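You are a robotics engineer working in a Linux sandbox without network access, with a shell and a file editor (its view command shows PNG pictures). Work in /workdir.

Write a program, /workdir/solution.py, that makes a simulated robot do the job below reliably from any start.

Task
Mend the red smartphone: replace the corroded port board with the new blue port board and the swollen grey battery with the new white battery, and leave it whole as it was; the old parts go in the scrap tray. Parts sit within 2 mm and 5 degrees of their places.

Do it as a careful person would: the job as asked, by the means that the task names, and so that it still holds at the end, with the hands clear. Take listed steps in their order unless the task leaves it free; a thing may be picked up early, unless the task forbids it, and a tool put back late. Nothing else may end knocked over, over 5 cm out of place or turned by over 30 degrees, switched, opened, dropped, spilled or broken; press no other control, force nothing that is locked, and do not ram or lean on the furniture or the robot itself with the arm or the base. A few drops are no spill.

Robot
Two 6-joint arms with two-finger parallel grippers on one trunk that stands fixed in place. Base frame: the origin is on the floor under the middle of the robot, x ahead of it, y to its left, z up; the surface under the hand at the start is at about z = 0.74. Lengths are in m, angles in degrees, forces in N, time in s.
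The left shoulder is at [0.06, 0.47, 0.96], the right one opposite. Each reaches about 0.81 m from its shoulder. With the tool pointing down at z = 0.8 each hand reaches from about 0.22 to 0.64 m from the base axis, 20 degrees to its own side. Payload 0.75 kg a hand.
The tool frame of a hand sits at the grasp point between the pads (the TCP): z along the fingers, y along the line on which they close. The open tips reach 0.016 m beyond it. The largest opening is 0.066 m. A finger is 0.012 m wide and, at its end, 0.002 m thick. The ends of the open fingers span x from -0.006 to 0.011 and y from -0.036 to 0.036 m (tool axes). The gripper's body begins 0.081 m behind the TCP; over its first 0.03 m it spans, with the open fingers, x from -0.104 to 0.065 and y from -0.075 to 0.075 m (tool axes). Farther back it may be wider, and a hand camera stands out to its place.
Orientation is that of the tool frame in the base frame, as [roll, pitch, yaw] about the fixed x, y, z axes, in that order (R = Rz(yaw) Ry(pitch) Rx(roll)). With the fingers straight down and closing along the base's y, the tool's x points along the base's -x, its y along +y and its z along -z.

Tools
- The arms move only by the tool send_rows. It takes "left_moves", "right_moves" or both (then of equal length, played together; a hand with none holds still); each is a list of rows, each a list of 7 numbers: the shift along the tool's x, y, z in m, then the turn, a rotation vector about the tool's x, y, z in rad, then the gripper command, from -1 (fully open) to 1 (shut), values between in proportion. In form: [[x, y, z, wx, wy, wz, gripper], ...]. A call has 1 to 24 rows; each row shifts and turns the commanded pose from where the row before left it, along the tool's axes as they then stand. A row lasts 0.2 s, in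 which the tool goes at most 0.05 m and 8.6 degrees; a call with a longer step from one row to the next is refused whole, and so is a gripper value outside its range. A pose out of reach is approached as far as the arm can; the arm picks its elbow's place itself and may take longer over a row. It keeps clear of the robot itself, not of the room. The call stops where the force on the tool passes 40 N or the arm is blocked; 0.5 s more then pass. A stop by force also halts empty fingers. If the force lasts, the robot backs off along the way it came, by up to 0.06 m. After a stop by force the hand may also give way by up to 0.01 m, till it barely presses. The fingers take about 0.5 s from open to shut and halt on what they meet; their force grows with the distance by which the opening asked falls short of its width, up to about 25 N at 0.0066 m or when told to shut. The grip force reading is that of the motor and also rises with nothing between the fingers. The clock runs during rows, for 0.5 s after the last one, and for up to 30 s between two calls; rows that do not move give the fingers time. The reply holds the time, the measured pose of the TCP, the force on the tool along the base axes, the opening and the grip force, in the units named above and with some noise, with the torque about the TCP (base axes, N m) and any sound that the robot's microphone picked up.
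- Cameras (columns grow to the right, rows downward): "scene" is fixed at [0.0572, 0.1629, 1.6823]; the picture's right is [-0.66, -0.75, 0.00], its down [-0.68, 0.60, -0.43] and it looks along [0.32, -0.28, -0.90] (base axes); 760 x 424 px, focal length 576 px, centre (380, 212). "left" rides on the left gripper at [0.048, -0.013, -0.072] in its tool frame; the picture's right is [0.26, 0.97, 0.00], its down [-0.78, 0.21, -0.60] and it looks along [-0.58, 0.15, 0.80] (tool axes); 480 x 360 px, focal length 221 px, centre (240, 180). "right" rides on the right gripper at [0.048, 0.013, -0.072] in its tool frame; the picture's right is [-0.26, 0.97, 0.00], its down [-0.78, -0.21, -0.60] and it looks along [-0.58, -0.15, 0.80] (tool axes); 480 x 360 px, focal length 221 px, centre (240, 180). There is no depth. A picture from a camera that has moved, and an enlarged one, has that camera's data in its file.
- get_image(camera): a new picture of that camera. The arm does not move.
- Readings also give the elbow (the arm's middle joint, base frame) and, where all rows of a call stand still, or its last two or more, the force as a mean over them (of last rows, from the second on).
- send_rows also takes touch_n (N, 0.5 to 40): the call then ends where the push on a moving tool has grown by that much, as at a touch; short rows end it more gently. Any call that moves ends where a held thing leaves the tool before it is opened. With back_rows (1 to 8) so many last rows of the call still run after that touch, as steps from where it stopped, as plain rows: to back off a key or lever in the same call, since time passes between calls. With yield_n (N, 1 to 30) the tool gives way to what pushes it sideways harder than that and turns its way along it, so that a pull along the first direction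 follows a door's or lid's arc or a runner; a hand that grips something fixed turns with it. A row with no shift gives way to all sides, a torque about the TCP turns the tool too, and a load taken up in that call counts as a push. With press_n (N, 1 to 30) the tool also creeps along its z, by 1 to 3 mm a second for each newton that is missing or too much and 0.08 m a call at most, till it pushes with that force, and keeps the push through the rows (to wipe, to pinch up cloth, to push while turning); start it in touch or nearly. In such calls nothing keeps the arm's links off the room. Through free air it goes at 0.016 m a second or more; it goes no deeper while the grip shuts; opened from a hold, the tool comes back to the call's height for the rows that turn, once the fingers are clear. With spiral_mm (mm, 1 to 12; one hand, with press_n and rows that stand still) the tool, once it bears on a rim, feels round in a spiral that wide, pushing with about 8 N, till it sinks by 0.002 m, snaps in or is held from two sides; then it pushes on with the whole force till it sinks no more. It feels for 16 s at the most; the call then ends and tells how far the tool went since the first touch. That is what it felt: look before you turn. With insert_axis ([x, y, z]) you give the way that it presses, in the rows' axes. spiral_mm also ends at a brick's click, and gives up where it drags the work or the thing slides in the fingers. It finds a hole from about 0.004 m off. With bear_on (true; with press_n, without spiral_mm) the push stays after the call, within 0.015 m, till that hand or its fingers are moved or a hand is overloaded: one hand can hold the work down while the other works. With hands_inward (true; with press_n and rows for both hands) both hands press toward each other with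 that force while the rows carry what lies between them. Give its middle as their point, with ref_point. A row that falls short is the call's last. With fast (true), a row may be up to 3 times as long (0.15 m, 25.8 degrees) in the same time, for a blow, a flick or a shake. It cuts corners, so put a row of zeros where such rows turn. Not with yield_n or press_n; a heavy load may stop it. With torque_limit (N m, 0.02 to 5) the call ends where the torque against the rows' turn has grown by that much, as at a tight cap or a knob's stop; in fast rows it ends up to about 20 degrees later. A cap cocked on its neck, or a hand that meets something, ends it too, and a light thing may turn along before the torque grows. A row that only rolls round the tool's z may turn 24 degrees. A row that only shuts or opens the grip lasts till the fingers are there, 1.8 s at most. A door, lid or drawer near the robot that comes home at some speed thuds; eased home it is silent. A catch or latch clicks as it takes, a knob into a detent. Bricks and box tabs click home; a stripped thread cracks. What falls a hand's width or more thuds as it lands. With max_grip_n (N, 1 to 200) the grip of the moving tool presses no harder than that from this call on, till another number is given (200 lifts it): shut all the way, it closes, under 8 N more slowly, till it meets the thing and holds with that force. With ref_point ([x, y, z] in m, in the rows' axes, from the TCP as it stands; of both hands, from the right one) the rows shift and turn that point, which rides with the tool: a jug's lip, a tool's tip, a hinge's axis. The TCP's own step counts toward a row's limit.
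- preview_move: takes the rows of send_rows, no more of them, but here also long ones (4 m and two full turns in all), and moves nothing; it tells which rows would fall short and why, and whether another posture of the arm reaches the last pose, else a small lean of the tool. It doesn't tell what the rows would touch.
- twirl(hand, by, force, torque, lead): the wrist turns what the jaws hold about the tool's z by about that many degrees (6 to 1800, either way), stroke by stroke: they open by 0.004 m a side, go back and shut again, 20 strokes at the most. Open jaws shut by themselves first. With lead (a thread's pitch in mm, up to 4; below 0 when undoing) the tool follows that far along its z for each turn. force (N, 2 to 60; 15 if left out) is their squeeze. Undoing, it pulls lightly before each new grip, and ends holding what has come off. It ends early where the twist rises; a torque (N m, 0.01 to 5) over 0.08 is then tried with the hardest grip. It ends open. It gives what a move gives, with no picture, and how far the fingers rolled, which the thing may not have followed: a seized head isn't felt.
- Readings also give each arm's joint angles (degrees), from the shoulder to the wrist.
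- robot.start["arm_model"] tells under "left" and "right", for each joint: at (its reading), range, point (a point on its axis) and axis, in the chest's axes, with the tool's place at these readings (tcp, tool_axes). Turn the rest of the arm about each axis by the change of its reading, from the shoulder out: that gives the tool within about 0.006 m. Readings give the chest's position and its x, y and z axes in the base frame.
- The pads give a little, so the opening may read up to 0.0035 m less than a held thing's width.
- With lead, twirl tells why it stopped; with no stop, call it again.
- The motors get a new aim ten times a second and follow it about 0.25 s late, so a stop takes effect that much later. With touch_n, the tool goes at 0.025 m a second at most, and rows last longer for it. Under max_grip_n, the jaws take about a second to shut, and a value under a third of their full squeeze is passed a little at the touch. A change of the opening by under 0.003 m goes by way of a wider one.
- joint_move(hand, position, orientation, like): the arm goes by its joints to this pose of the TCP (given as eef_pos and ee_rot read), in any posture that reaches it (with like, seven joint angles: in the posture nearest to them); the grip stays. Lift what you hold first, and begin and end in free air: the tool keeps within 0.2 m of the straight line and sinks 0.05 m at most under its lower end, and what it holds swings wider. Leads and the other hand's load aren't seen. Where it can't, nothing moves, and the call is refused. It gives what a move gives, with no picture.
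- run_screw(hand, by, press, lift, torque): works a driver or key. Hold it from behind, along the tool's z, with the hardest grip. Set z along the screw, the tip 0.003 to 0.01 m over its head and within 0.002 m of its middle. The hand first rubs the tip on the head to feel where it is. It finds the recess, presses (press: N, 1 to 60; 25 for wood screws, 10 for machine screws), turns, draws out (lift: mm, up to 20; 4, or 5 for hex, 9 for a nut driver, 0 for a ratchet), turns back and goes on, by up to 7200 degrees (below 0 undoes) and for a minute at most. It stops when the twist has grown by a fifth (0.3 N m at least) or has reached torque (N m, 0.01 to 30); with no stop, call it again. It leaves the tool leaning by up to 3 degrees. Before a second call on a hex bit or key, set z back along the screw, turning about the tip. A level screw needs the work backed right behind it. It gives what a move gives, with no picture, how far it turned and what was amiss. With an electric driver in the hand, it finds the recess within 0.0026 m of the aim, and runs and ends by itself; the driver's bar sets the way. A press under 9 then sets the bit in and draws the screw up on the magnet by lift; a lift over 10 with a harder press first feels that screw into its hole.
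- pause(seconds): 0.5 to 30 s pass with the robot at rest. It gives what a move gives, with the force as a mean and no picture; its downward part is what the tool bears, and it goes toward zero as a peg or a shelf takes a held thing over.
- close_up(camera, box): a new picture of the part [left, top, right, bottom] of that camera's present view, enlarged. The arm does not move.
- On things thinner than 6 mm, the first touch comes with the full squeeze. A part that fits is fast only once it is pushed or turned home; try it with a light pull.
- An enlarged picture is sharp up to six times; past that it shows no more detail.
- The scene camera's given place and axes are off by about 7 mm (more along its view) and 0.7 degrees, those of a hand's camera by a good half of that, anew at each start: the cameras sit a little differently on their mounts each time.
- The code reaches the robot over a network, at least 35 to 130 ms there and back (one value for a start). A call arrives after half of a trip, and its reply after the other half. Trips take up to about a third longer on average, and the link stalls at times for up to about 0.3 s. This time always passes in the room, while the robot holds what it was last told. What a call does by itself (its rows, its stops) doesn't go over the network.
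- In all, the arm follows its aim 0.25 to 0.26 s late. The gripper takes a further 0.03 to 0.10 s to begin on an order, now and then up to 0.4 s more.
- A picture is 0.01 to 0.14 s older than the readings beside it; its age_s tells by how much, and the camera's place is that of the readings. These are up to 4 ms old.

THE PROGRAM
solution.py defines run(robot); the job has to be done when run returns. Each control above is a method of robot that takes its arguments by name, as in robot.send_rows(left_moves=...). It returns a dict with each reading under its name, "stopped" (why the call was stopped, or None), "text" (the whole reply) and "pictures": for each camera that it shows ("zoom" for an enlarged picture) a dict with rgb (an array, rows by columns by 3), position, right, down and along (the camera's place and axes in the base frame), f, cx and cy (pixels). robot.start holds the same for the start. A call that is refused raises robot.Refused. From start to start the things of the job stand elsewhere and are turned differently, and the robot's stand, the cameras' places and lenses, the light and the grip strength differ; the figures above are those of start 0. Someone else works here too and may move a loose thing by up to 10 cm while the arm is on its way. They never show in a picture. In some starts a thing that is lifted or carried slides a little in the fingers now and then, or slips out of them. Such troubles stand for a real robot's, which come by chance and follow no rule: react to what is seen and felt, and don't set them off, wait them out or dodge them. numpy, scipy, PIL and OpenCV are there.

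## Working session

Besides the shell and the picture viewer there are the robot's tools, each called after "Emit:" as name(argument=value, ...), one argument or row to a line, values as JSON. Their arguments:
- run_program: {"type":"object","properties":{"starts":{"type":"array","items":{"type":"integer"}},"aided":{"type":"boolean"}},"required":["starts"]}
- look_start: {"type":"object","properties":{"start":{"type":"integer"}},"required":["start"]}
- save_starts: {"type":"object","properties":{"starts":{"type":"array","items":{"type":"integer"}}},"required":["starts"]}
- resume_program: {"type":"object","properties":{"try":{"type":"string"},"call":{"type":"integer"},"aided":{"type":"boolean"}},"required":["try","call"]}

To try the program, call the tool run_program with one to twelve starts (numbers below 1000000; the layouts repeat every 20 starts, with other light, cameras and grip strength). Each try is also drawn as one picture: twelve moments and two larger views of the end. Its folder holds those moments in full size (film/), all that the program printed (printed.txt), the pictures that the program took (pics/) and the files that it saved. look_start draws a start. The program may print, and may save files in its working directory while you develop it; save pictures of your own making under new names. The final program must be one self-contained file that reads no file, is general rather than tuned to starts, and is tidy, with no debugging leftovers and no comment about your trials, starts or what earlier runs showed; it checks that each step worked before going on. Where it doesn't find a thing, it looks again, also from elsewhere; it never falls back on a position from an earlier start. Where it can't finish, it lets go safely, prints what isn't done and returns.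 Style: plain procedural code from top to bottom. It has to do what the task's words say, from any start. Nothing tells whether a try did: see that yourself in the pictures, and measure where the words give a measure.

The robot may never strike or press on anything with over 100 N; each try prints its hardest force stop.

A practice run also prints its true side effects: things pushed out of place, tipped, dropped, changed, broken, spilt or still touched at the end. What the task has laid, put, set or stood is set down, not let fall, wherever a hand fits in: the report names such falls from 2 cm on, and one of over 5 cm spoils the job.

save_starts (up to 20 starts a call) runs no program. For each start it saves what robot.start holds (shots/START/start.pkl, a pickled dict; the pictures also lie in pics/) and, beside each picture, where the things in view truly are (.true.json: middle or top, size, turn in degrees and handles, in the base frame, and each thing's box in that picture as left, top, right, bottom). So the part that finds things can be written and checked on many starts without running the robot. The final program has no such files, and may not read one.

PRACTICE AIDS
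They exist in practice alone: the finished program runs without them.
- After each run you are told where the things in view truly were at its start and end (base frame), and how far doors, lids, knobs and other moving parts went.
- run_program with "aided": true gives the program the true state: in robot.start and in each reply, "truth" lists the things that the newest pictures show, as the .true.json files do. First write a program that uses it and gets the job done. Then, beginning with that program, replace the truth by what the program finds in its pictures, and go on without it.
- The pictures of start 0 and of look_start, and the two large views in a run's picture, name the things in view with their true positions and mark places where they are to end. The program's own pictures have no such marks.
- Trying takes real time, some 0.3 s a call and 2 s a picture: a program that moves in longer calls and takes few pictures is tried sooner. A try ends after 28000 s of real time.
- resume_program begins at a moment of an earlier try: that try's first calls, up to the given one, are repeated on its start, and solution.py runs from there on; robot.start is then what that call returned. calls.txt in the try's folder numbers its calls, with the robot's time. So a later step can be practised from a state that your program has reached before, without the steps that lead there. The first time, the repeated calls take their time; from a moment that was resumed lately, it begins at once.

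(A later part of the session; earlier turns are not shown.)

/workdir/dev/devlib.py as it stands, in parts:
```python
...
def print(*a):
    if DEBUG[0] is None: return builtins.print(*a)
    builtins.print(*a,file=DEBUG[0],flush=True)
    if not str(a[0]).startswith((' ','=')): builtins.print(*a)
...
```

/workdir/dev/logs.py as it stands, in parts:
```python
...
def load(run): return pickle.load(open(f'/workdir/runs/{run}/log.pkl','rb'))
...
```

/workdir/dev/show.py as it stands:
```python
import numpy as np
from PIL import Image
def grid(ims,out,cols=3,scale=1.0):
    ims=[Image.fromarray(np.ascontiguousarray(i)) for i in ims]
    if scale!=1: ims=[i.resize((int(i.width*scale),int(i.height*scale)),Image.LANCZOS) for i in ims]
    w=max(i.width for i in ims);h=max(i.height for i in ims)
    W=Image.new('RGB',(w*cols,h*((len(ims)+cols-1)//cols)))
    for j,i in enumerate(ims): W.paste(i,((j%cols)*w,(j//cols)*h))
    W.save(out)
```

```bash
cd /workdir; cat src/g_job.py; cat dev/devlib.py; cat dev/logs.py
```

```text
# ---------------------------------------------------------------- the job

def target_of(things, thing, where):
    if where == "in the phone":
        return things.phone.place @ thing.seat
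    if where == "in the tray":
        return level(things.tray.place, TRAY_FLOOR) @ flat(14 if thing is things.old_battery else -31, 0)
    return next(free_spots(things, thing))


def is_there(things, thing, where):
    if where == "in the phone":
        return is_home(thing, *seat_miss(things, thing, thing.place))
    if where == "in the tray":
        return lies_in(things, things.tray, thing)
    return thing.place[2, 3] < REST_TOP + 3 and tilt_of(thing.place) < 5 and has_room(things, thing, thing.place)


def plan(arms, thing, target):
    """The arm and the hold for moving a part, and a spot on the way if it needs a second hold."""
    things = arms[0].things
    options = [(arm, hold) for hold in holds_for(things, thing) for arm in arms if gets_to(arm, hold.pose, resting(thing))]
    direct = [(arm, hold) for arm, hold in options if hold.plain and gets_to(arm, hold.pose, target)]
    if direct:
        return *min(direct, key=lambda option: option[1].lean + 5 * option[0].parked - option[1].opening), None
    for spot in free_spots(things, thing):
        if any(gets_to(arm, hold_of(0, 20), shifted(spot, y=-6 * arm.sign), target) for arm in arms):
            for arm, hold in options:
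                if gets_to(arm, hold.pose, spot):
                    return arm, hold, spot
    require(False, f"no hand gets to the {thing.name}")


def transfer(arms, thing, where, troubled):
    """Move a part once, and tell whether it is then seen to be where it belongs.

    After trouble the working arm first looks where the part is."""
    things = arms[0].things
    arm = next(arm for arm in arms if not arm.parked)
    if not troubled:
        arm, hold, _ = plan(arms, thing, target_of(things, thing, where))
        arm.lean = hold.lean
    arm.latch = thing if thing.snaps else things.speaker
    take_over(arm)
    find(arm, thing)
    if is_there(things, thing, where):
        return True
    chosen, hold, spot = plan(arms, thing, target_of(things, thing, where))
    if chosen is not arm:
        return False
    pick_up(arm, thing, hold)
    sunk = -(hold.pose @ arm.grip)[2, 3]
    if spot is not None:
        set_down(arm, spot)
    elif where != "in the phone":
        if where == "in the tray":
            find(arm, things.tray)
        set_down(arm, target_of(things, thing, where))
    elif sunk > 0.3 * thing.height + 0.4 and has_room(things, thing, thing.place):
        print(f"the {thing.name} hangs low in the fingers; taking it anew")
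        set_down(arm, resting(thing))
    else:
        put_in(arm, hold)
    if not see(arm, thing):
        find(arm, thing)
    return is_there(things, thing, where)


def calm(arms):
    """Bring the working arm back to an empty hand in free air."""
    for arm in arms:
        for _ in range(3):
            try:
                if not arm.parked:
                    recover(arm)
                break
            except (RuntimeError, arm.robot.Refused) as trouble:
                print(f"the {arm.side} hand is not free yet: {trouble}")


def bring(arms, thing, where):
    """Move a part until it is where it belongs, mending what goes wrong on the way."""
    troubled = False
    for _ in range(12):
        try:
            if transfer(arms, thing, where, troubled):
                return True
            troubled = False
        except (RuntimeError, arms[0].robot.Refused) as trouble:
            print(f"trouble with the {thing.name}: {trouble}")
            troubled = True
            calm(arms)
            if any(arm.held for arm in arms):
                break
    return False


def run(robot):
    things = make_things()
    left, right = arms = [make_arm(robot, side, things) for side in ("left", "right")]
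    left.other, right.other = right, left
    steps = [(things.cover, "aside"), (things.old_battery, "in the tray"),
             (things.speaker, "aside"), (things.old_board, "in the tray"),
             (things.new_board, "in the phone"), (things.speaker, "in the phone"),
             (things.new_battery, "in the phone"), (things.cover, "in the phone")]
    try:
        for arm in arms:
            park(arm)
        find_mat(right)
        take_over(right)
        left.mat = right.mat @ inv(twist(right.errors[6:12]))
        while steps and bring(arms, *steps[0]):
            thing, _ = steps.pop(0)
            if thing is things.new_battery and not things.speaker.latched:
                steps.insert(0, (things.speaker, "in the phone"))
        for arm in arms:
            if not arm.parked and not arm.held:
                park(arm)
    except (RuntimeError, robot.Refused) as trouble:
        print(f"stopping: {trouble}")
    for thing, where in steps:
        print(f"not done: the {thing.name} is not {where}")
    if not steps:
        print("the phone is mended and the old parts are in the scrap tray")
import glob,pickle,time
for _f in sorted(glob.glob('/workdir/src/*.py')): exec(compile(open(_f).read(),_f,'exec'),globals())
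np.set_printoptions(precision=2,suppress=True,linewidth=170)
import builtins
DEBUG=[None]
def print(*a):
    if DEBUG[0] is None: return builtins.print(*a)
    builtins.print(*a,file=DEBUG[0],flush=True)
    if not str(a[0]).startswith((' ','=')): builtins.print(*a)
def strip(arm):
    return SimpleNamespace(**{k:v for k,v in vars(arm).items() if k not in('robot',)})
def draw(view,edges,T,col=(255,0,255),scale=1,im=None):
    if im is None:
        im=np.clip(view.rgb,0,255).astype('u1')
        if scale!=1: im=cv2.resize(im,None,fx=scale,fy=scale,interpolation=cv2.INTER_CUBIC)
    X=apply(T,edges[:,:3])
    for u in (project(view,X[X[:,2]>10])+.5)*scale-.5: cv2.circle(im,tuple(np.clip(np.round(u),-9999,9999).astype(int).tolist()),0 if scale==1 else 1,col,-1)
    return im
def show_pose(T): return np.r_[T[:3,3],Rotation.from_matrix(T[:3,:3]).as_euler('xyz',degrees=True)]
LAG=[]
_glide=glide
def glide(arm,path,learn=True,*a,**k):
    q0=arm.q.copy();r=_glide(arm,path,learn,*a,**k)
    LAG.append(dict(side=arm.side,q0=q0,path=np.array(path),q=arm.q.copy(),aim=arm.aim.copy(),learn=learn,held=arm.held is not None))
    return r
class Spy:
    def __init__(s,robot): s._r=robot;s.start=robot.start;s.Refused=robot.Refused;s.truth={};s.n=0;s.pics=0;s.note(robot.start)
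    def note(s,r):
        for t in r.get('truth') or []:
            if 'centre' in t: s.truth[t['name']]=t
    def __getattr__(s,n):
        f=getattr(s._r,n)
        def g(**k):
            r=f(**k);s.note(r);s.n+=1;s.pics+=n in('get_image','close_up')
            e=[l for l in r['text'].split('\n') if 'heard' in l or 'stopped' in l]
            if e: print(f'  !c{s.n}',e)
            return r
        return g
    def where(s,name):
        t=[v for k,v in s.truth.items() if name in k][0];c=np.array(s.truth['clamped phone']['centre'])*1000;c[2]=748
        return (np.array(t['centre'])*1000-c).round().tolist(),t['yaw']+90,t['tilt']
def extra(t): return [l for l in t.split('\n') if l.strip() and 'mean' not in l and not l.startswith(('left','right','clock','chest','truth'))]

LOG=[];SPY=[None]
_measure=measure;_zoom=zoom;_locate=locate;_take=take_reading
def pack(v): return SimpleNamespace(jpg=cv2.imencode('.png',np.clip(v.rgb,0,255).astype('u1'))[1],f=v.f,centre=v.centre)
def unpack(v): return SimpleNamespace(rgb=cv2.imdecode(v.jpg,1).astype('f4'),f=v.f,centre=v.centre)
def freeze(arm):
    import copy
    d={k:v for k,v in vars(arm).items() if k not in('robot','other','lens','found','seen','things','held','latch')}
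    d['places']={k:t.place.copy() for k,t in vars(arm.things).items()}
    d['held']=[k for k,t in vars(arm.things).items() if t is arm.held]
    return d
def key_of(arm,thing): return [k for k,t in vars(arm.things).items() if t is thing][0]
ZOOMS=[];PACKED={}
def packed(v):
    if not hasattr(v,'p'): v.p=pack(v)
    return v.p
def zoom(arm,*a,**k):
    v=_zoom(arm,*a,**k);ZOOMS.append(v);return v
def measure(arm,thing,expected,spread,*a,**k):
    ZOOMS.clear();st=freeze(arm);arm.seen=SimpleNamespace(pose=np.eye(4),good=0,share=0);r=_measure(arm,thing,expected,spread,*a,**k)
    if SPY[0]:
        T=camera_at(arm,arm.q)
        LOG.append(dict(kind='measure',n=SPY[0].n,state=st,thing=key_of(arm,thing),expected=expected,spread=spread,args=a,lens=packed(arm.lens),zooms=[packed(z) for z in ZOOMS],T=T,pose=T@arm.seen.pose,good=arm.seen.good,share=arm.seen.share,ok=r is not None))
        print(f'   m{len(LOG)-1} c{SPY[0].n}',thing.name,'HELD' if thing is arm.held else '',r is not None,arm.seen.good,round(arm.seen.share,2),show_pose(T@arm.seen.pose))
    return r
def locate(arm):
    st=freeze(arm);t0=tip_of(arm);r=_locate(arm)
    if SPY[0]:
        LOG.append(dict(kind='locate',n=SPY[0].n,state=st,lens=packed(arm.lens),T=camera_at(arm,arm.q),good=arm.found.good,share=arm.found.share,ok=r))
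        j=gap(tip_of(arm),t0)[:3]
        if not r or np.abs(j).max()>1: print(f'   l{len(LOG)-1} c{SPY[0].n}',arm.side,r,arm.found.good,round(arm.found.share,2),'jump',j,'tip',tip_of(arm)[:3,3])
    return r
def take_reading(arm,reply):
    _take(arm,reply)
    if SPY[0] and getattr(arm,'ready',0): TRACE.append((SPY[0].n,arm.side,show_pose(tip_of(arm)),arm.width,np.array(reply[arm.side+'_ft_force'])))
TRACE=[]
_transfer=transfer;_watch=watch;_bear=bear;_pick=pick_up
def transfer(arms,thing,where,troubled):
    print(f'== c{SPY[0].n}',thing.name,where);r=_transfer(arms,thing,where,troubled)
    print(f'=> c{SPY[0].n}',r,gap(thing.place,target_of(arms[0].things,thing,where))*[1,1,1,57,57,57]);return r
def watch(arm):
    r=_watch(arm);m=untwist(inv(arm.things.phone.place@arm.held.seat)@place_of(arm,arm.held))*[1,1,1,57,57,57]
    print(f'  w c{SPY[0].n}',m);return r
def bear(arm,aim,force):
    _bear(arm,aim,force);print(f'  bear c{SPY[0].n}',force)
def pick_up(arm,thing,hold):
    print(f'  hold c{SPY[0].n}',arm.side,'lean',hold.lean,'open',hold.opening,'yaw',round(yaw_of(hold.pose)),hold.pose[:3,3])
    _pick(arm,thing,hold);print(f'  picked c{SPY[0].n}',inv(arm.grip)[:3,3],round(arm.width,1))
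import os
DROP=float(open('/workdir/dev/drop.txt').read());_move=move;DROPPED=set();RNG=np.random.default_rng()
def move(arm,tip,*a,**k):
    if DROP and arm.held and np.linalg.norm(gap(tip,tip_of(arm))[:2])>60 and (arm.held.name,arm.held.place[2,3]>20) not in DROPPED:
        DROPPED.add((arm.held.name,arm.held.place[2,3]>20))
        if RNG.random()<DROP:
            _move(arm,between(tip_of(arm),tip,RNG.random()),*a,**k);print('TEST DROP',arm.held.name,tip_of(arm)[:3,3].round().tolist())
            set_opening(arm,arm.span+4);set_opening(arm,arm.span-10);require(False,'test drop')
    _move(arm,tip,*a,**k)
_run=run
def dev_run(robot):
    SPY[0]=Spy(robot);DEBUG[0]=open('debug.txt','w')
    try: _run(SPY[0])
    finally:
        pickle.dump(LOG,open('log.pkl','wb'));pickle.dump(LAG,open('lag.pkl','wb'));pickle.dump(TRACE,open('trace.pkl','wb'))
import sys; sys.path.insert(0,'/workdir/dev')
from devlib import *
import devlib
from show import grid
def load(run): return pickle.load(open(f'/workdir/runs/{run}/log.pkl','rb'))
def thaw(e):
    d=dict(e['state']);a=SimpleNamespace(**d);a.things=make_things()
    for k,p in d['places'].items(): getattr(a.things,k).place=p
    a.held=getattr(a.things,d['held'][0]) if d['held'] else None
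    a.lens=unpack(e['lens']);return a
def u8(v,g=0.7): return np.clip(255*(np.maximum(v.rgb,0)/255)**g,0,255).astype('u1')
def replay(e,expected=None,spread=None,args=None):
    a=thaw(e);th=getattr(a.things,e['thing']);z=[unpack(v) for v in e['zooms']]
    devlib.zoom=lambda *x,**k:z[0] if z else a.lens
    r=devlib._measure(a,th,e['expected'] if expected is None else expected,e['spread'] if spread is None else spread,*(e['args'] if args is None else args))
    return a,th,(z[0] if z else a.lens),r and r.place
def overlay(a,th,v):
    S=a.seen;E=edges_of(th,inv(S.pose)[:3,3]);im=u8(v)
    X=apply(S.pose,E[:,:3]);vis=~hidden(X,occluders(a,th))&in_view(v,X)
    for j,p in enumerate(project(v,X)):
        if vis[j]: cv2.circle(im,tuple(np.round(p).astype(int).tolist()),1,(0,255,0) if j in getattr(S,'index',[]) else (255,0,255),-1)
    return im
def picture(e):
    if e['kind']=='locate':
        a=thaw(e);im=draw(a.lens,mat_edges(),inv(e['T']))
    else:
        a,th,v,r=replay(e);im=overlay(a,th,v)
    return im
if __name__=='__main__':
    ims=[]
    for arg in sys.argv[1:]:
        run,idx=arg.split(':');L=load(run)
        for i in idx.split(','):
            raw=i.endswith('r');e=L[int(i.rstrip('r'))];im=u8(unpack(e['lens'])) if raw else picture(e)
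            cv2.putText(im,f'{run} {i}',(4,14),0,0.5,(255,255,0),1);ims.append(im)
    grid(ims,'/workdir/pics/a.png',min(4,len(ims)))
```

```bash
cd /workdir; cat src/c_vision.py src/d_locate.py src/e_things.py
```

```text
# ---------------------------------------------------------------- pictures and edges

def camera_pose(picture):
    axes = np.c_[picture["right"], picture["down"], picture["along"]]
    return pose(np.array(picture["position"]) * 1000, Rotation.from_matrix(axes).as_matrix())


def as_view(picture):
    return SimpleNamespace(rgb=np.asarray(picture["rgb"], np.float32), f=picture["f"],
                           centre=np.array([picture["cx"], picture["cy"]]) - 0.5)


def take_picture(arm):
    reply = arm.robot.get_image(camera=arm.side)
    listen(arm, reply)
    arm.lens = as_view(reply["pictures"][arm.side])
    return arm.lens


def zoom(arm, points, margin=8):
    """An enlarged picture that holds these points, given in the camera's frame."""
    size = np.array(arm.lens.rgb.shape[1::-1])
    pixels = np.clip(project(arm.lens, points), 0, size)
    low, high = pixels.min(0) - margin, pixels.max(0) + margin
    extent = np.array([4, 3]) * int(np.clip(np.ceil(max((high - low) / [4, 3])), 20, size[0] // 4))
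    corner = np.clip(np.round((low + high - extent) / 2), 0, size - extent).astype(int)
    box = [int(v) for v in (*corner, *(corner + extent))]
    reply = arm.robot.close_up(camera=arm.side, box=box)
    listen(arm, reply)
    return as_view(reply["pictures"]["zoom"])


def project(view, points):
    return points[..., :2] / np.maximum(points[..., 2:], 1e-3) * view.f + view.centre


def rays(view, pixels):
    slopes = (np.asarray(pixels, float) - view.centre) / view.f
    return np.concatenate([slopes, np.ones(slopes.shape[:-1] + (1,))], -1)


def on_level(view, camera, pixels, z):
    """Where the rays through these pixels meet the level z."""
    along = rays(view, pixels) @ camera[:3, :3].T
    return camera[:3, 3] + along * (z - camera[2, 3]) / np.minimum(along[..., 2:], -1e-3)


def edge(start, end, inward, tint, spacing=2.0):
    """Samples of a straight edge: rows of point, tangent, inward direction and tint.

    The tint weighs red, green and blue so that the sum rises toward the inside."""
    start, end = np.array(start, float), np.array(end, float)
    length = np.linalg.norm(end - start)
    count = max(1, round(length / spacing))
    points = start + (np.arange(count)[:, None] + 0.5) / count * (end - start)
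    return np.c_[points, np.tile(np.r_[(end - start) / length, inward, tint], (count, 1))]


def rectangle(x, y, z, half_x, half_y, tint, corner=1.0, spacing=2.0, sides="FNLR"):
    """The far, near, left and right edges of a level rectangle, short of its corners."""
    a, b = half_x - corner, half_y - corner
    ends = {"F": ((half_x, -b), (half_x, b), (-1, 0, 0)), "N": ((-half_x, -b), (-half_x, b), (1, 0, 0)),
            "L": ((-a, half_y), (a, half_y), (0, -1, 0)), "R": ((-a, -half_y), (a, -half_y), (0, 1, 0))}
    return np.vstack([edge((x + p[0], y + p[1], z), (x + q[0], y + q[1], z), inward, tint, spacing)
                      for p, q, inward in (ends[side] for side in sides)])


def circle(x, y, z, radius, tint, count=16):
    angles = np.arange(count) * 2 * np.pi / count
    out = np.c_[np.cos(angles), np.sin(angles), np.zeros(count)]
    return np.c_[out * radius + (x, y, z), np.cross((0, 0, 1), out), -out, np.tile(tint, (count, 1))]


def placed(matrix, edges):
    rotation = matrix[:3, :3].T
    return np.c_[apply(matrix, edges[:, :3]), edges[:, 3:6] @ rotation, edges[:, 6:9] @ rotation, edges[:, 9:]]


def box(matrix, low, high):
    """A solid as rows of planes (normal, offset), inside where normal . point <= offset."""
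    return moved_solid(matrix, np.c_[np.vstack([np.eye(3), -np.eye(3)]), np.r_[high, -np.array(low)]])


def moved_solid(matrix, planes):
    normals = planes[:, :3] @ matrix[:3, :3].T
    return np.c_[normals, planes[:, 3] + normals @ matrix[:3, 3]]


def finger_solids(arm, margin=0.8):
    """Both fingers in the camera's frame."""
    half = arm.width / 2
    return [moved_solid(arm.tip, np.array([
        [0, 0, 1, margin], [0, 0, -1, 62], [0, -s, 0, margin - half],
        [0, s, FINGER_SLOPE, half + FINGER_END + margin],
        [1, 0, FINGER_TAPER, FINGER_HALF + margin], [-1, 0, FINGER_TAPER, FINGER_HALF + margin]]))
        for s in (-1, 1)]


def hidden(points, solids):
    """Which points the solids hide; all in the camera's frame."""
    result = np.zeros(len(points), bool)
    for planes in solids:
        along = points @ planes[:, :3].T
        share = planes[:, 3] / np.where(np.abs(along) < 1e-9, 1e-9, along)
        enter = np.where(along < 0, share, 0).max(1)
        leave = np.where(along >= 0, share, np.inf).min(1)
        result |= (enter < leave) & (enter < 1)
    return result


def in_view(view, points, border=4):
    pixels = project(view, points)
    size = np.array(view.rgb.shape[1::-1])
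    return (points[:, 2] > 20) & (pixels > border).all(1) & (pixels < size - border).all(1)


def is_mat(rgb):
    red, green, blue = rgb[..., 0], rgb[..., 1], rgb[..., 2]
    return (blue > 1.2 * red) & (green > 1.08 * red) & (green > 0.62 * blue) & (blue > 30)


def find_edges(view, edges, reach):
    """Search up to `reach` mm across each edge sample (camera frame).

    Returns which samples were found, and for each the normal of the plane
    through the camera and the edge as seen."""
    pixels = project(view, edges[:, :3])
    along = project(view, edges[:, :3] + 0.05 * edges[:, 3:6]) - pixels
    along /= np.linalg.norm(along, axis=1, keepdims=True) + 1e-12
    across = np.c_[along[:, 1], -along[:, 0]]
    across *= np.where(((project(view, edges[:, :3] + 0.05 * edges[:, 6:9]) - pixels) * across).sum(1) < 0, -1, 1)[:, None]
    scale = view.f / edges[:, 2]
    limit = np.clip(reach * scale, 1.5, 60)
    gap_px = int(max(2, round(np.median(scale))))
    half = int(limit.max()) + 2 * gap_px + 4
    steps = np.arange(-half, half + 1)
    grid = (pixels[:, None, None] + across[:, None, None] * steps[None, :, None, None]
            + along[:, None, None] * np.arange(-2, 3)[None, None, :, None])
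    grid = grid.reshape(len(edges), -1, 2).astype(np.float32)
    profile = cv2.remap(view.rgb, grid[..., 0], grid[..., 1], cv2.INTER_LINEAR, borderMode=cv2.BORDER_REPLICATE)
    profile = profile.reshape(len(edges), len(steps), 5, 3).mean(2)

    level = gaussian_filter1d(profile.max(2), 3.0, axis=1) + 15
    response = 2.5 * gaussian_filter1d((profile * edges[:, None, 9:]).sum(2), 1.0, axis=1, order=1) / level
    lines = ~edges[:, 9:].any(1)
    if lines.any():
        smooth = gaussian_filter1d(profile[lines], max(0.6, gap_px / 4), axis=1)
        light = smooth @ np.array([0.6, 0.4, 0])
        one, other = np.roll(light, gap_px, 1), np.roll(light, -gap_px, 1)
        rise = light - (one + other) / 2
        plain = (is_mat(np.roll(smooth, gap_px + 1, 1)) & is_mat(np.roll(smooth, -gap_px - 1, 1))
                 & (np.abs(one - other) < 1.2 * rise))
        plain |= np.roll(plain, 1, 1) | np.roll(plain, -1, 1)
        response[lines] = np.where(plain, 3 * rise / (one + other + 20), 0)

    peak = np.zeros(response.shape, bool)
    peak[:, 1:-1] = (response[:, 1:-1] >= response[:, :-2]) & (response[:, 1:-1] > response[:, 2:])
    offset = steps / limit[:, None]
    score = np.where(peak & (np.abs(offset) <= 1) & (response > 0.055), response * np.exp(-offset ** 2), 0)
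    best = np.clip(score.argmax(1), 1, len(steps) - 2)
    a, b, c = (response[np.arange(len(edges)), best + k] for k in (-1, 0, 1))
    seen = pixels + across * (steps[best] + 0.5 * (a - c) / np.minimum(a - 2 * b + c, -1e-9))[:, None]
    normals = np.cross(rays(view, seen), rays(view, seen + along))
    return score.max(1) > 0, normals / np.linalg.norm(normals, axis=1, keepdims=True)


def fit(views, edges, guess, spread, reaches, solids=(), start=None):
    """Fit a rigid model's pose (model to camera) to its edges in pictures from one place.

    `spread` is the covariance of the guess, as a twist in the model's frame."""
    firmness = inv(spread)
    matrix = guess if start is None else start
    result = SimpleNamespace(pose=matrix, good=0, share=0.0, information=np.zeros((6, 6)))
    for reach in reaches:
        model = placed(matrix, edges)
        clear = ~hidden(model[:, :3], solids)
        index, normals, sigma, tried = [], [], [], 0
        for view in views:
            chosen = np.flatnonzero(clear & in_view(view, model[:, :3]))
            if len(chosen):
                found, planes = find_edges(view, model[chosen], reach)
                index.append(chosen[found])
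                normals.append(planes[found])
                sigma.append(np.hypot(0.2 * model[chosen[found], 2] / view.f, 0.05))
                tried += len(chosen)
        if sum(map(len, index)) < 6:
            return SimpleNamespace(pose=matrix, good=0, share=0.0, information=np.zeros((6, 6)))
        index, normals, sigma = np.concatenate(index), np.vstack(normals), np.concatenate(sigma)
        points = edges[index, :3]
        loose = np.hypot(sigma, reach / 8) if reach > reaches[-1] else sigma
        for _ in range(4):
            miss = (apply(matrix, points) * normals).sum(1)
            local = normals @ matrix[:3, :3]
            jacobian = np.c_[local, np.cross(points, local)]
            weight = 0.25 / loose ** 2 / (1 + (miss / loose / 2) ** 2) ** 1.5
            information = jacobian.T @ (jacobian * weight[:, None])
            pull = jacobian.T @ (weight * miss) + firmness @ untwist(inv(guess) @ matrix)
            matrix = matrix @ twist(-np.linalg.solve(information + firmness, pull))
        good = np.abs((apply(matrix, points) * normals).sum(1)) < 3 * sigma
        result = SimpleNamespace(pose=matrix, good=int(good.sum()), share=good.sum() / tried,
                                 information=information, index=index[good])
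    return result


def spread_of(shift, angle):
    """Covariance of a twist from deviations in mm and degrees, one value or three each."""
    return np.diag(np.r_[np.ones(3) * shift, np.radians(np.ones(3) * angle)] ** 2)
# ---------------------------------------------------------------- where the hand is

def mat_edges():
    lines = [rectangle(x, y, 0, a, b, LINE, corner=4, spacing=3) for x, y, a, b in OUTLINES]
    return np.vstack(lines + [rectangle(0, 0, 0, 130, 315, BLUER, corner=10, spacing=10)])


def finger_edges(width):
    edges = []
    for s in (-1, 1):
        y, half, rise = s * width / 2, FINGER_HALF, 14.0
        wide = half + FINGER_TAPER * rise
        edges += [edge((half - 0.5, y, 0), (0.5 - half, y, 0), (0, s, -1), DARKER, 0.7),
                  edge((half, y + s * FINGER_END, 0),
                       (wide, y + s * (FINGER_END + FINGER_SLOPE * rise), -rise), (-1, 0, 0), DARKER, 1.0),
                  edge((-half, y, 0), (-wide, y, -rise), (1, 0, 0), DARKER, 1.0)]
    return np.vstack(edges)


def calibrate_fingers(arm):
    """Measure where the fingertips are in the hand camera's frame."""
    edges = finger_edges(arm.width)
    spread = spread_of(4, 0.4)
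    view = take_picture(arm)
    starts = [arm.tip @ pose((x, y, 0)) for x in (-4, 0, 4) for y in (-4, 0, 4)]
    rough = max((fit([view], edges, arm.tip, spread, [4, 3, 2, 1], start=s) for s in starts),
                key=lambda result: result.good)
    views = [zoom(arm, apply(rough.pose, half[:, :3]), 5) for half in np.split(edges, 2)]
    fine = fit(views, edges, arm.tip, spread, [1, 0.6, 0.4], start=rough.pose)
    if fine.share > 0.6:
        arm.tip = fine.pose
    return fine.share > 0.6


def mat_in_camera(arm):
    """The mat's expected pose in the camera's frame, and how that depends on the calibration."""
    expected = inv(camera_at(arm, arm.q))
    columns = [untwist(inv(expected) @ inv(camera_at(arm, arm.q, arm.errors + step))) / 1e-4
               for step in np.eye(18) * 1e-4]
    return expected, np.transpose(columns)


def search_mat(view, expected, spread, solids):
    """Find the mat's lines when the camera may point several degrees off."""
    light = cv2.GaussianBlur(view.rgb, (0, 0), 0.7) @ np.array([0.6, 0.4, 0], np.float32)
    ridge = (light - cv2.morphologyEx(light, cv2.MORPH_OPEN, np.ones((5, 5)))) / (light + 10)
    blue = cv2.erode(is_mat(cv2.blur(view.rgb, (7, 7))).astype(np.uint8), np.ones((3, 3)))
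    distance = cv2.distanceTransform(((ridge < 0.05) | (blue == 0)).astype(np.uint8), cv2.DIST_L2, 3)
    nearness = np.pad(np.exp(-(distance / 4) ** 2), 1)
    edges = mat_edges()
    points = apply(expected, edges[~edges[:, 9:].any(1), :3][::2])
    wide, narrow = np.arange(-10, 10.1), np.arange(-10, 10.1, 2)
    turns = np.radians(np.stack(np.meshgrid(wide, wide, narrow), -1).reshape(-1, 3))
    rotations = Rotation.from_rotvec(turns).as_matrix()
    pixels = np.round(project(view, np.einsum("nij,kj->nki", rotations, points))) + 1
    pixels = np.clip(pixels, 0, np.array(nearness.shape[::-1]) - 1).astype(int)
    score = nearness[pixels[..., 1], pixels[..., 0]].sum(1)
    results = []
    for _ in range(6):
        best = score.argmax()
        score[np.linalg.norm(turns - turns[best], axis=1) < 0.05] = 0
        results.append(fit([view], edges, expected, spread, [12, 8, 5, 3, 2], solids,
                           start=pose(rotation=rotations[best]) @ expected))
    return max(results, key=lambda result: result.good)


def locate(arm):
    """Look at the mat and bring the arm's calibration up to date. Tells whether that worked."""
    views = [take_picture(arm)]
    travel = np.linalg.norm(arm.q - arm.fixed_at)
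    drift = np.r_[np.ones(6) * (0.0002 + 0.006 * travel), np.ones(3) * (0.1 + 1.5 * travel), np.zeros(9)]
    spread = arm.spread + np.diag(drift ** 2)
    expected, jacobian = mat_in_camera(arm)
    likely = jacobian @ spread @ jacobian.T + spread_of(0.3, 0.05)
    solids = occluders(arm)
    found = fit(views, mat_edges(), expected, 4 * likely, [6, 4, 2.5, 1.5, 1.2], solids)
    if found.share < 0.75:
        rough = search_mat(views[0], expected, 4 * likely + spread_of(3, 1), solids)
        again = fit(views, mat_edges(), expected, 4 * likely, [2.5, 1.5, 1.2], solids, start=rough.pose)
        found = again if again.good > 1.1 * found.good else found
    arm.found = found
    if found.good < 25 or found.share < 0.6:
        return False
    noise = inv(found.information + inv(spread_of(100, 30))) + spread_of(0.02, 0.005)
    before = arm.errors
    for _ in range(3):
        expected, jacobian = mat_in_camera(arm)
        gain = spread @ jacobian.T @ inv(jacobian @ spread @ jacobian.T + noise)
        arm.errors = before + gain @ (untwist(inv(expected) @ found.pose) + jacobian @ (arm.errors - before))
    arm.spread = (np.eye(18) - gain @ jacobian) @ spread
    arm.fixed_at = arm.q
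    return True
# ---------------------------------------------------------------- the things of the job

def make_thing(name, size, rim, tint, marks, place, corner=2.0, solids=None,
               seat=None, aside=None, depth=0.0, snaps=False):
    """A thing's frame lies in the middle of its underside.

    `rim` is the profile of its sides as (inset, height) and `marks` are edges on it.
    A part has a `seat` in the phone and a spot `aside` on the mat; `depth` is how far
    over its underside the fingers end, and `snaps` whether it latches in its seat."""
    half_x, half_y, height = size
    return SimpleNamespace(
        name=name, half_x=half_x, half_y=half_y, height=height, rim=rim, tint=tint, corner=corner,
        marks=np.vstack(marks + [np.zeros((0, 12))]), place=flat(*place), depth=depth,
        seat=seat and flat(*seat), aside=aside and flat(*aside), snaps=snaps, latched=snaps,
        solids=solids or [((-half_x, -half_y, 0), size)])


def make_board(name, place, aside, tint, dark):
    marks = [rectangle(-4.7, 0, 2.8, 3.2, 4.3, REDDER if tint[1] > 0 else WARMER, 0.6, 1.5),
             rectangle(5.0, 6.0, 2.3, 1.35, 4.45, dark, 0.6, 1.5),
             rectangle(3.55, -5.0, 2.3, 2.0, 2.0, dark, 0.6, 1.5)]
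    for s in (-1, 1):
        marks += [circle(0, 17 * s, 1.6, 3.2, (0.9, 0, -0.4)),
                  rectangle(0, 22.95 * s, 2.8, 5.45, 2.5, (0.9, 0, -0.2), 0.6, 1.5)]
    return make_thing(name, (8, 26, 2.8), [(0.2, 0.8), (0.2, 1.6)], tint, marks, place,
                      seat=BOARD_SEAT, aside=aside, depth=-0.6)


def make_battery(name, place, aside):
    marks = [rectangle(-2.15, 0, 5, 27.7, 24.4, LIGHTER, 2)]
    marks += [rectangle(28.1, y, 5, 1.5, 1.4, WARMER, 0.4, 1.0, "NLR") for y in (4.6, 8.3, 12)]
    return make_thing(name, (30.5, 25, 5), [], DARKER, marks, place, seat=BATTERY_SEAT, aside=aside, depth=-0.3)


def make_things():
    """Everything at the place where the mat's outlines and the phone's build let one expect it."""
    frame = [rectangle(-69.5, 0, 22.9, 7.5, 19.8, LIGHTER, 1.5, 2, "LR"),
             rectangle(-4.5, 0, 24.55, 31.4, 22, LIGHTER, 1.5, 2.5, "FLR"),
             rectangle(-47, 0, 24.55, 8.8, 22, LIGHTER, 1.5, 2, "FLR"),
             rectangle(47.1, -10.7, 31.3, 8.6, 13.5, LIGHTER, 2, 2.5),
             rectangle(33.7, 14.3, 31.35, 5.4, 9.0, LIGHTER, 2, 2.5)]
    body = [((-87, -44, 0), (87, 44, 8)), ((-76, -19, 0), (76, 19, 21)), ((-61, -30, 19), (61, 30, 22.5)),
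            ((27, -27, 22), (59, 27, 31)), ((-59.5, -27, 22), (-56.3, 27, 31)),
            ((-38.1, -22, 22), (-36.1, 22, 27.4)), ((-56, -22, 22), (27, 22, 23.6))]
    walls = [((-55, y - 2, 0), (55, y + 2, 17)) for y in (-63, 63)] + [((x - 2, -65, 0), (x + 2, 65, 17)) for x in (-53, 53)]
    return SimpleNamespace(
        phone=make_thing("phone", (88, 45, 9.6), [(0.1, 6), (0, 9.15), (1.0, 9.95)], (0.4, -0.3, -0.5), frame,
                         (0, 0), corner=6, solids=body),
        tray=make_thing("scrap tray", (55, 65, 17.6), [(0, 0), (0, 17)], WARMER, [], (35, 215),
                        corner=12, solids=[((-55, -65, 0), (55, 65, 2.5))] + walls),
        cover=make_thing("back cover", (61.8, 29.85, 9.8), [(0.5, 0), (0, 8.4), (0.95, 9.6)], REDDER,
                         [circle(49.8, 15, 9.9, 4.75, (-0.2, 0.6, 0.6), 24)], COVER_SEAT,
                         corner=8, seat=COVER_SEAT, aside=COVER_SPOT, depth=1.5, snaps=True),
        speaker=make_thing("speaker bar", (8, 26, 3.1), [(0.2, 0.8), (0.1, 2.6)], DARKER,
                           [rectangle(0, 0, 3.1, 5.85, 11.55, LIGHTER, 1.5, 0.7)], SPEAKER_SEAT,
                           seat=SPEAKER_SEAT, aside=SPEAKER_REST, depth=0.2, snaps=True),
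        old_board=make_board("corroded port board", BOARD_SEAT, RELAY_SPOT, (-0.5, 1, -0.5), (0, -1, 0)),
        new_board=make_board("new port board", BOARD_REST, BOARD_REST, (0, -1, 0.5), (0, -0.2, -0.8)),
        old_battery=make_battery("swollen battery", BATTERY_SEAT, RELAY_SPOT),
        new_battery=make_battery("new battery", BATTERY_REST, BATTERY_REST))


def edges_of(thing, eye):
    """A thing's marks, and its outline as it is seen from `eye`, a point in its frame."""
    edges = [thing.marks]
    for side, half, toward in (("F", thing.half_x, eye[0]), ("N", thing.half_x, -eye[0]),
                               ("L", thing.half_y, eye[1]), ("R", thing.half_y, -eye[1])):
        if thing.rim:
            inset, z = max(thing.rim, key=lambda p: (half - p[0] - toward) / (eye[2] - p[1]))
            edges.append(rectangle(0, 0, z, thing.half_x - inset, thing.half_y - inset, thing.tint,
                                   thing.corner, 2.5, side))
    return np.vstack(edges)


def place_of(arm, thing):
    return tip_of(arm) @ arm.grip if thing is arm.held else thing.place


def occluders(arm, but=None):
    """The solids that may hide an edge, in the camera's frame."""
    to_camera = inv(camera_at(arm, arm.q))
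    return finger_solids(arm) + [box(to_camera @ place_of(arm, thing), low, high)
                                 for thing in vars(arm.things).values() for low, high in thing.solids
                                 if thing is not but or thing is arm.things.phone]


def likely_poses(view, thing, guess, radius, turns, count):
    """Slide and turn a thing's edges in its own plane; the poses that match the picture best."""
    edges = edges_of(thing, inv(guess)[:3, 3])
    size = np.hypot(thing.half_x, thing.half_y)
    cell = float(np.clip(size / 40, 0.7, 1.5))
    inner, rim = int(radius / cell), int(size / cell) + 12
    steps = np.arange(-inner - rim, inner + rim + 1) * cell
    plane = np.stack(np.meshgrid(steps, steps, [thing.height], indexing="ij"), -1)[:, :, 0]
    pixels = np.clip(project(view, apply(guess, plane)), -9, 999).astype(np.float32)
    plan = cv2.remap(view.rgb, pixels[..., 0], pixels[..., 1], cv2.INTER_LINEAR, borderMode=cv2.BORDER_REPLICATE)
    plan = cv2.GaussianBlur(plan, (0, 0), 1.1)
    slopes = np.concatenate(np.gradient(plan, axis=(0, 1)), 2) / (plan.max(2, keepdims=True) + 15)
    eye = inv(guess)[:3, 3]
    edges[:, :2] = eye[:2] + (edges[:, :2] - eye[:2]) * (eye[2] - thing.height) / (eye[2] - edges[:, 2:3])
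    edges = edges[::len(edges) // 100 + 1]
    stride = np.degrees(2 * cell / size)
    yaws = np.arange(-int(turns / stride), int(turns / stride) + 1) * stride
    scores = np.zeros((len(yaws), 2 * inner + 1, 2 * inner + 1), np.float32)
    for score, yaw in zip(scores, yaws):
        for sample in placed(flat(0, 0, 0, yaw), edges):
            row, column = np.clip(np.round(sample[:2] / cell).astype(int), -rim, rim) + rim
            window = slopes[row:row + len(score), column:column + len(score)]
            score += np.clip(window @ np.outer(sample[6:8], sample[9:]).ravel().astype(np.float32), -0.03, 0.06)
    poses = []
    for _ in range(count):
        index, row, column = np.unravel_index(scores.argmax(), scores.shape)
        poses.append(guess @ flat((row - inner) * cell, (column - inner) * cell, 0, yaws[index]))
        scores[max(0, index - 4):index + 5, max(0, row - 4):row + 5, max(0, column - 4):column + 5] = -np.inf
    return poses


def measure(arm, thing, expected, spread, radius=6, turns=8, count=2, least=25):
    """Fit a thing near its expected pose in the newest picture; the fit with its `place`, or None."""
    camera = camera_at(arm, arm.q)
    solids = occluders(arm, thing)
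    twins = [place_of(arm, other) for other in vars(arm.things).values()
             if other is not thing and other.height == thing.height]
    tries = []
    for guess in likely_poses(arm.lens, thing, inv(camera) @ expected, radius, turns, count):
        if all(np.linalg.norm(gap(camera @ guess, twin)[:3]) > 12 for twin in twins):
            edges = edges_of(thing, inv(guess)[:3, 3])
            tries.append((fit([arm.lens], edges, guess, spread, [2.5, 1.5, 1.0], solids), guess, edges))
    if not tries:
        return None
    found, guess, edges = max(tries, key=lambda entry: entry[0].good)
    points = apply(found.pose, edges[:, :3])
    points = points[in_view(arm.lens, points) & ~hidden(points, solids)]
    if found.share > 0.25 and len(points) and (np.ptp(project(arm.lens, points), axis=0) < (330, 240)).all():
        found = fit([zoom(arm, points)], edges, guess, spread, [1.5, 1.0, 0.6, 0.5], solids, start=found.pose)
    found.place = camera @ found.pose
    arm.seen = found
    return found if found.share > 0.5 and found.good > least else None
```

```bash
cd /workdir; grep -n -v '^   l' runs/017_start33/debug.txt | sed -n 1,140p | cut -c1-170
```

```text
1:   m0 c5 back cover  True 117 0.89 [-33.85  39.96  22.13  -1.99  -0.99   1.03]
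5:== c18 back cover aside
6:   m7 c21 phone  True 119 0.98 [ 0.71  0.22 -0.21 -0.19  0.29 -0.05]
7:   m8 c22 back cover  True 144 1.0 [-0.17  0.32 23.5   0.05  0.11 -0.04]
8:  hold c22 right lean 0 open 66.0 yaw 0 [0.  0.  1.5]
9:   m11 c28 phone  True 98 0.98 [ 0.28  0.46  0.    0.12  0.33 -0.03]
10:   m12 c29 back cover  True 118 0.96 [ 0.45  0.53 23.46 -0.43  0.03 -0.05]
11:  !c34 ['heard: pop']
12:   m14 c37 back cover HELD True 108 0.98 [ 2.05  2.89 40.77  0.54 -0.06 -0.05]
13:  picked c37 [-0.38  0.06  2.67] 58.8
14:   m17 c42 back cover HELD True 107 0.99 [   0.57 -235.15    7.84    0.05   -0.41   -0.04]
15:   m19 c48 back cover  True 123 1.0 [  -0.9  -235.1     0.19   -0.3     0.09    0.04]
16:=> c48 True [-0.9  -0.1   0.19 -0.3   0.09  0.04]
17:== c48 swollen battery in the tray
22:   m25 c64 phone  True 181 1.0 [ 0.16  0.13  0.07 -0.21  0.22 -0.03]
23:   m26 c65 swollen battery  True 106 0.93 [-5.11  0.19 24.85  0.15  0.09  0.1 ]
24:  hold c65 left lean 0 open 61 yaw 0 [ 0.   0.  -0.3]
25:   m28 c69 phone  True 160 0.99 [ 0.16  0.1   0.14 -0.15  0.19 -0.01]
26:   m29 c70 swollen battery  True 107 0.94 [-5.12  0.11 24.9   0.23  0.03  0.12]
27:   m31 c81 swollen battery HELD True 90 0.93 [-5.39  0.98 39.01  0.08  0.03  0.04]
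28:  picked c81 [-0.9  -0.19 -0.32] 48.7
30:   m33 c85 scrap tray  True 104 1.0 [ 34.59 216.    -1.12   0.1    0.15  -0.04]
33:   m36 c90 swollen battery HELD True 88 0.91 [ 50.81 215.04  12.65  -0.23  -0.61   0.13]
35:   m38 c97 swollen battery  True 103 0.9 [ 48.12 219.85   2.22   0.21  -0.15  -0.26]
36:=> c97 True [-0.48  3.86 -1.38  0.2  -0.15 -0.22]
37:== c97 speaker bar aside
38:   m40 c100 phone  True 268 0.99 [-0.08  0.24  0.15 -0.2   0.39  0.03]
39:   m41 c101 speaker bar  True 97 0.75 [-47.52   0.14  28.57  -2.2    0.34  -0.94]
40:  hold c101 left lean 0 open 63 yaw 0 [0.  0.  0.2]
41:   m43 c104 phone  True 263 1.0 [-0.05  0.27  0.16 -0.12  0.37  0.03]
42:   m44 c105 speaker bar  True 98 0.75 [-48.1    0.13  29.66  -2.11   1.71  -0.9 ]
43:trouble with the speaker bar: the fingers did not close on the speaker bar
44:== c112 speaker bar aside
45:   m46 c114 phone  True 268 1.0 [-0.18 -0.23  0.08 -0.24  0.29  0.29]
46:   m47 c115 speaker bar  True 102 0.78 [-47.95  -0.59  29.15  -3.84   1.27  -1.26]
47:  hold c115 left lean 0 open 63 yaw 0 [0.  0.  0.2]
48:   m49 c118 phone  True 264 1.0 [-0.09 -0.22  0.02 -0.15  0.3   0.25]
49:   m50 c119 speaker bar  True 95 0.77 [-47.99  -0.48  29.08  -3.87   1.15  -1.25]
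50:trouble with the speaker bar: the fingers did not close on the speaker bar
51:== c128 speaker bar aside
52:   m52 c130 phone  True 268 1.0 [-0.22 -0.62  0.08 -0.23  0.35  0.54]
53:   m53 c131 speaker bar  True 100 0.77 [-48.07  -1.29  29.39  -4.2    1.35  -1.13]
54:  hold c131 left lean 0 open 63 yaw 0 [0.  0.  0.2]
55:   m55 c134 phone  True 261 0.99 [-0.11 -0.62 -0.01 -0.16  0.33  0.49]
56:   m56 c135 speaker bar  True 87 0.78 [-47.83  -1.25  28.65  -3.14   0.76  -0.77]
57:  !c142 ['heard: pop']
58:   m58 c145 speaker bar HELD True 109 0.91 [-47.73  -1.2   42.19  -0.1    0.14   0.21]
59:  picked c145 [-1.28 -0.15  0.56] 50.9
60:TEST DROP speaker bar [-71.0, 106.0, 42.0]
61:trouble with the speaker bar: test drop
62:== c150 speaker bar aside
63:   m60 c153 speaker bar  True 126 0.97 [-69.68 106.53   7.13  -0.03  -0.33   0.17]
64:=> c153 True [ 0.32 -3.47 -0.17 -0.03 -0.33  0.17]
65:== c153 corroded port board in the tray
67:   m62 c155 phone  True 259 1.0 [-0.23 -0.7   0.07 -0.22  0.36  0.56]
68:   m63 c156 corroded port board  True 109 0.85 [-47.68  -1.55  25.06   0.09   0.52   0.11]
69:  hold c156 left lean 0 open 63 yaw 0 [ 0.   0.  -0.6]
70:   m65 c159 phone  True 261 1.0 [-0.2  -0.72  0.05 -0.12  0.31  0.6 ]
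71:   m66 c160 corroded port board  True 109 0.85 [-47.66  -1.65  25.1    0.22   0.38   0.18]
72:   m68 c175 corroded port board HELD True 103 0.79 [-48.63  -0.77  39.05   0.24   0.52   0.4 ]
73:  picked c175 [-0.29 -0.14 -0.21] 50.8
74:TEST DROP corroded port board [-11.0, 114.0, 43.0]
75:trouble with the corroded port board: test drop
76:== c181 corroded port board in the tray
77:   m70 c184 corroded port board  True 116 0.76 [-10.77 114.31  -0.1    0.13   1.26   0.29]
78:  hold c184 left lean 8 open 57 yaw 0 [0.  0.  1.7]
79:   m72 c188 corroded port board  True 113 0.74 [-10.8  114.43   0.03  -0.01   0.95   0.36]
80:   m74 c197 corroded port board HELD True 95 0.73 [ -9.42 114.81  15.83   0.57  -0.74   0.1 ]
81:  picked c197 [-0.42 -0.16  0.25] 51.2
82:TEST DROP corroded port board [8.0, 179.0, 42.0]
83:trouble with the corroded port board: test drop
84:== c204 corroded port board in the tray
85:   m76 c207 corroded port board  False 66 0.47 [ 11.11 179.16   4.35  -3.65  -1.33   5.88]
86:the corroded port board is not where it was; searching
87:   m78 c210 corroded port board  True 100 0.66 [  9.83 178.92   8.04 -14.43   0.39   1.47]
88:   m79 c211 corroded port board  True 77 0.51 [   9.63  178.85    8.54   14.43   -1.15 -178.68]
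89:   m81 c214 corroded port board  True 104 0.68 [  8.74 178.68  10.25 -15.45   0.99   0.59]
90:  hold c214 left lean 0 open 63 yaw 0 [0.  0.  0.6]
91:   m83 c218 corroded port board  True 110 0.72 [  8.42 178.78  11.15 -16.36   1.22   0.07]
92:   m85 c237 corroded port board HELD True 95 0.73 [  7.94 179.77  41.93   0.     0.48  -0.3 ]
93:  picked c237 [ 1.23 -0.12  1.31] 51.2
95:   m87 c240 scrap tray  True 109 1.0 [ 35.99 218.67  -0.75   0.04   0.31   0.2 ]
98:   m90 c245 corroded port board HELD True 106 0.82 [  5.11 219.46  10.96   0.1   -0.39   0.22]
100:   m92 c251 corroded port board  True 102 0.67 [  5.15 217.36   3.2    0.04   1.64   0.3 ]
101:=> c251 True [ 0.16 -1.21 -0.4   0.04  1.63  0.1 ]
102:== c251 new port board in the phone
104:   m94 c256 new port board  True 137 0.9 [ -54.86 -124.88    7.1     0.34   -1.35    0.14]
105:  hold c256 right lean 0 open 63 yaw 0 [ 0.   0.  -0.6]
106:   m96 c260 new port board  True 125 0.82 [ -54.76 -124.77    6.78   -0.16   -0.83   -0.15]
107:   m98 c272 new port board HELD True 111 0.85 [ -54.07 -123.79   22.89   -0.11   -0.42   -0.2 ]
108:  picked c272 [ 0.44  0.18 -0.57] 51.0
109:TEST DROP new port board [-53.0, -75.0, 43.0]
110:trouble with the new port board: test drop
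111:== c279 new port board in the phone
112:   m100 c282 new port board  True 140 0.92 [-54.64 -75.73  -0.01   1.02  -1.23   0.75]
113:  hold c282 right lean 0 open 27 yaw 90 [0.  0.  0.6]
114:   m102 c288 new port board  True 123 0.81 [-54.7  -76.32   0.79  -0.95  -0.77   0.26]
115:   m104 c301 new port board HELD True 83 0.86 [-54.04 -75.71  16.13  -0.82  -0.43   0.54]
116:  picked c301 [ 0.   -0.3   0.31] 15.1
118:   m107 c307 new port board HELD True 86 0.89 [ -55.3  -122.93   15.39    0.25   -0.68    0.19]
119:   m109 c313 new port board  True 125 0.83 [ -54.11 -124.73    7.78   -1.29   -1.     -0.09]
120:=> c313 False [  -6.65 -123.56  -17.13   -1.16   -1.31   -0.7 ]
121:== c313 new port board in the phone
122:   m111 c316 new port board  True 137 0.9 [ -53.99 -124.09    6.89    0.39   -1.77    0.27]
123:  hold c316 right lean 0 open 63 yaw 0 [ 0.   0.  -0.6]
124:   m113 c320 new port board  True 136 0.89 [ -53.95 -124.15    6.86    0.12   -0.78    0.05]
125:   m115 c331 new port board HELD True 110 0.85 [ -54.58 -124.89   21.23   -0.6    -0.16   -0.21]
126:  picked c331 [ 0.44  0.17 -0.29] 51.1
127:   m118 c336 phone  True 222 0.94 [-0.09 -0.66  0.09 -0.13  0.2   0.51]
128:   m120 c338 phone  True 214 0.93 [-0.13 -0.62  0.09 -0.06  0.1   0.54]
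129:   m121 c339 new port board HELD True 100 0.77 [-47.8   -1.39  35.26  -0.11  -0.44   0.34]
130:  w c339 [-0.34 -0.34 10.48 -0.05 -0.54 -0.2 ]
131:   m123 c343 phone  True 213 0.95 [-0.06 -0.6  -0.01 -0.07  0.13  0.52]
132:   m124 c344 new port board HELD True 100 0.9 [-46.88  -0.96  25.04   0.18  -2.2    0.52]
133:  w c344 [ 0.52  0.03  0.35  0.25 -2.31  0.01]
134:  bear c345 -3
135:   m126 c346 phone  True 214 0.95 [-0.07 -0.57  0.01 -0.04  0.13  0.56]
136:   m127 c347 new port board HELD True 99 0.89 [-46.9   -0.88  24.98   0.11  -2.13   0.61]
137:  w c347 [ 0.51  0.13  0.26  0.16 -2.24  0.05]
138:   m129 c350 phone  True 250 0.97 [-0.1  -0.73  0.07 -0.17  0.28  0.45]
139:   m130 c351 new port board  True 99 0.77 [-47.07  -0.8   24.99  -0.16  -1.92   0.57]
140:=> c351 True [ 0.31  0.22  0.08  0.03 -2.19  0.12]
141:== c351 speaker bar in the phone
142:   m132 c356 speaker bar  True 129 0.99 [-69.6  106.63   7.33  -0.22  -0.21   0.14]
143:  hold c356 left lean 0 open 63 yaw 0 [0.  0.  0.2]
144:   m134 c360 speaker bar  True 129 0.99 [-69.65 106.68   7.63  -0.3    0.03   0.06]
145:   m136 c367 speaker bar HELD True 117 0.98 [-70.53 106.62  21.75  -0.77   0.21  -0.06]
146:  picked c367 [ 1.04 -0.13  0.15] 50.9
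147:TEST DROP speaker bar [-66.0, 88.0, 41.0]
148:trouble with the speaker bar: test drop
149:== c374 speaker bar in the phone
150:   m138 c377 speaker bar  True 115 0.88 [-66.28  88.47   4.78   7.16  -1.96  -2.87]
151:  hold c377 left lean 0 open 63 yaw 0 [0.  0.  0.2]
152:   m140 c381 speaker bar  True 128 0.98 [-67.08  88.4    6.66  13.67   0.08  -0.09]
153:trouble with the speaker bar: the fingers did not get down beside the speaker bar
154:== c395 speaker bar in the phone
155:   m142 c398 speaker bar  True 127 0.98 [-67.13  88.38   7.04  14.77   0.04   0.34]
156:  hold c398 left lean 0 open 57 yaw 0 [0.  0.  1.4]
157:   m144 c402 speaker bar  True 127 0.98 [-67.11  88.32   6.69  13.51   0.18  -0.15]
158:   m146 c418 speaker bar HELD True 120 1.0 [-66.5   87.05  45.21  -0.32   0.18  -1.04]
```

```bash
cd /workdir/dev; cat > tr.py <<'E'
import sys,pickle,numpy as np
np.set_printoptions(precision=2,suppress=True,linewidth=170)
T=pickle.load(open(f'/workdir/runs/{sys.argv[1]}/trace.pkl','rb'))
a,b=int(sys.argv[2]),int(sys.argv[3])
for n,s,p,w,f in T:
    if a<=n<=b:
        print(n,s,p,round(w,1),f)
E
python3 tr.py 017_start33 103 145; python3 logs.py 017_start33:41,44,56,58
```

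```text
103 left [ -48.46    0.14   35.33 -179.95   -0.21  179.38] 62.8 [-2.   3.6  2.3]
106 left [ -47.82   -0.65   31.4  -179.75   -0.08  179.33] 62.8 [0.2 0.1 2.7]
107 left [ -48.26   -0.02   30.58 -179.86   -0.16  179.24] 62.8 [-0.2  1.1  1.9]
108 left [ -48.13   -0.11   30.36 -179.85   -0.06  179.24] 62.8 [-2.6  3.4  2.1]
109 left [-45.73   3.15  30.65 179.64  -0.22 179.42] 43.4 [-4.   9.1  6.1]
110 left [-44.93   2.4   28.89 179.85  -0.13 179.44] 58.7 [-3.2  6.7  2.9]
111 left [-45.47   2.71  39.96 179.56  -0.25 179.43] 58.7 [-0.2 -1.4 -5.3]
112 left [-45.02   2.36  41.6  179.77  -0.16 179.43] 58.7 [ 3.8 -6.9 -3.6]
113 left [-48.94   0.82  50.07 179.77   0.04 179.89] 58.7 [ 3.9 -5.1 -4.1]
116 left [-49.55   0.11  51.59 179.86  -0.09 179.84] 62.8 [ 1.3 -5.4 -3.4]
117 left [ -49.6     0.28   36.33 -176.35   -1.34  178.93] 62.8 [  7.  -12.8  -3.7]
120 left [ -47.24    0.89   35.9  -176.34   -0.89  178.78] 62.8 [ 1.1 -2.1 -1.3]
121 left [ -48.81   -0.47   36.36 -176.07   -1.32  178.96] 62.8 [ 0.3  0.9 -0.9]
122 left [ -47.46    0.59   34.91 -176.34   -0.98  178.68] 62.8 [-4.1  7.8  2.7]
123 left [ -48.67   -1.23   30.79 -175.88   -1.31  178.91] 62.8 [ 0.7 -1.7  3. ]
124 left [ -47.97   -0.32   29.28 -176.17   -1.18  178.82] 62.8 [-5.   6.9  2.2]
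125 left [ -48.05    2.45   29.33 -176.6    -1.55  178.99] 43.8 [-1.   3.1  6.2]
126 left [ -46.14   -0.29   29.35 -175.87   -1.1   179.03] 58.0 [ 1.  -1.6  0.8]
127 left [ -46.28    0.25   41.31 -176.24   -1.21  178.91] 58.0 [ 0.5 -0.6 -4.8]
128 left [ -46.16    0.02   41.64 -176.14   -1.22  178.91] 58.0 [ 0.3 -1.2 -4.8]
129 left [ -48.38   -0.83   52.07 -179.77   -0.09 -179.93] 58.0 [-4.7 10.4  0.6]
132 left [ -47.6    -0.54   51.67 -179.97    0.18  179.95] 63.1 [-1.6  4.9  1.2]
133 left [ -48.61   -1.74   35.81 -176.1    -1.45  178.82] 63.1 [  5.7 -11.5  -4.4]
136 left [ -46.93   -1.57   36.67 -177.84    0.13  179.28] 63.1 [-4.3 10.3  2.9]
137 left [ -46.49   -1.41   35.93 -178.63    0.24  179.44] 63.1 [-1.7  5.1  2.1]
138 left [ -47.26   -1.59   35.99 -179.22    0.18  179.09] 63.1 [-3.9  8.5  2.4]
139 left [ -46.65   -0.97   29.8  -179.93    0.12  179.19] 63.1 [-5.  10.8  1.3]
140 left [ -48.37   -1.59   28.92 -179.88   -0.4   179.47] 63.1 [-1.6  2.3  1.9]
141 left [ -48.29   -1.36   28.79 -179.98   -0.4   179.47] 50.9 [-4.6  8.5  2.5]
142 left [-48.01  -1.28  35.36 179.84  -0.41 179.4 ] 50.9 [ 1.8 -2.8 -4.2]
143 left [-48.88  -1.41  42.83 179.83  -0.64 179.52] 50.9 [ 0.4 -0.4 -4.7]
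```

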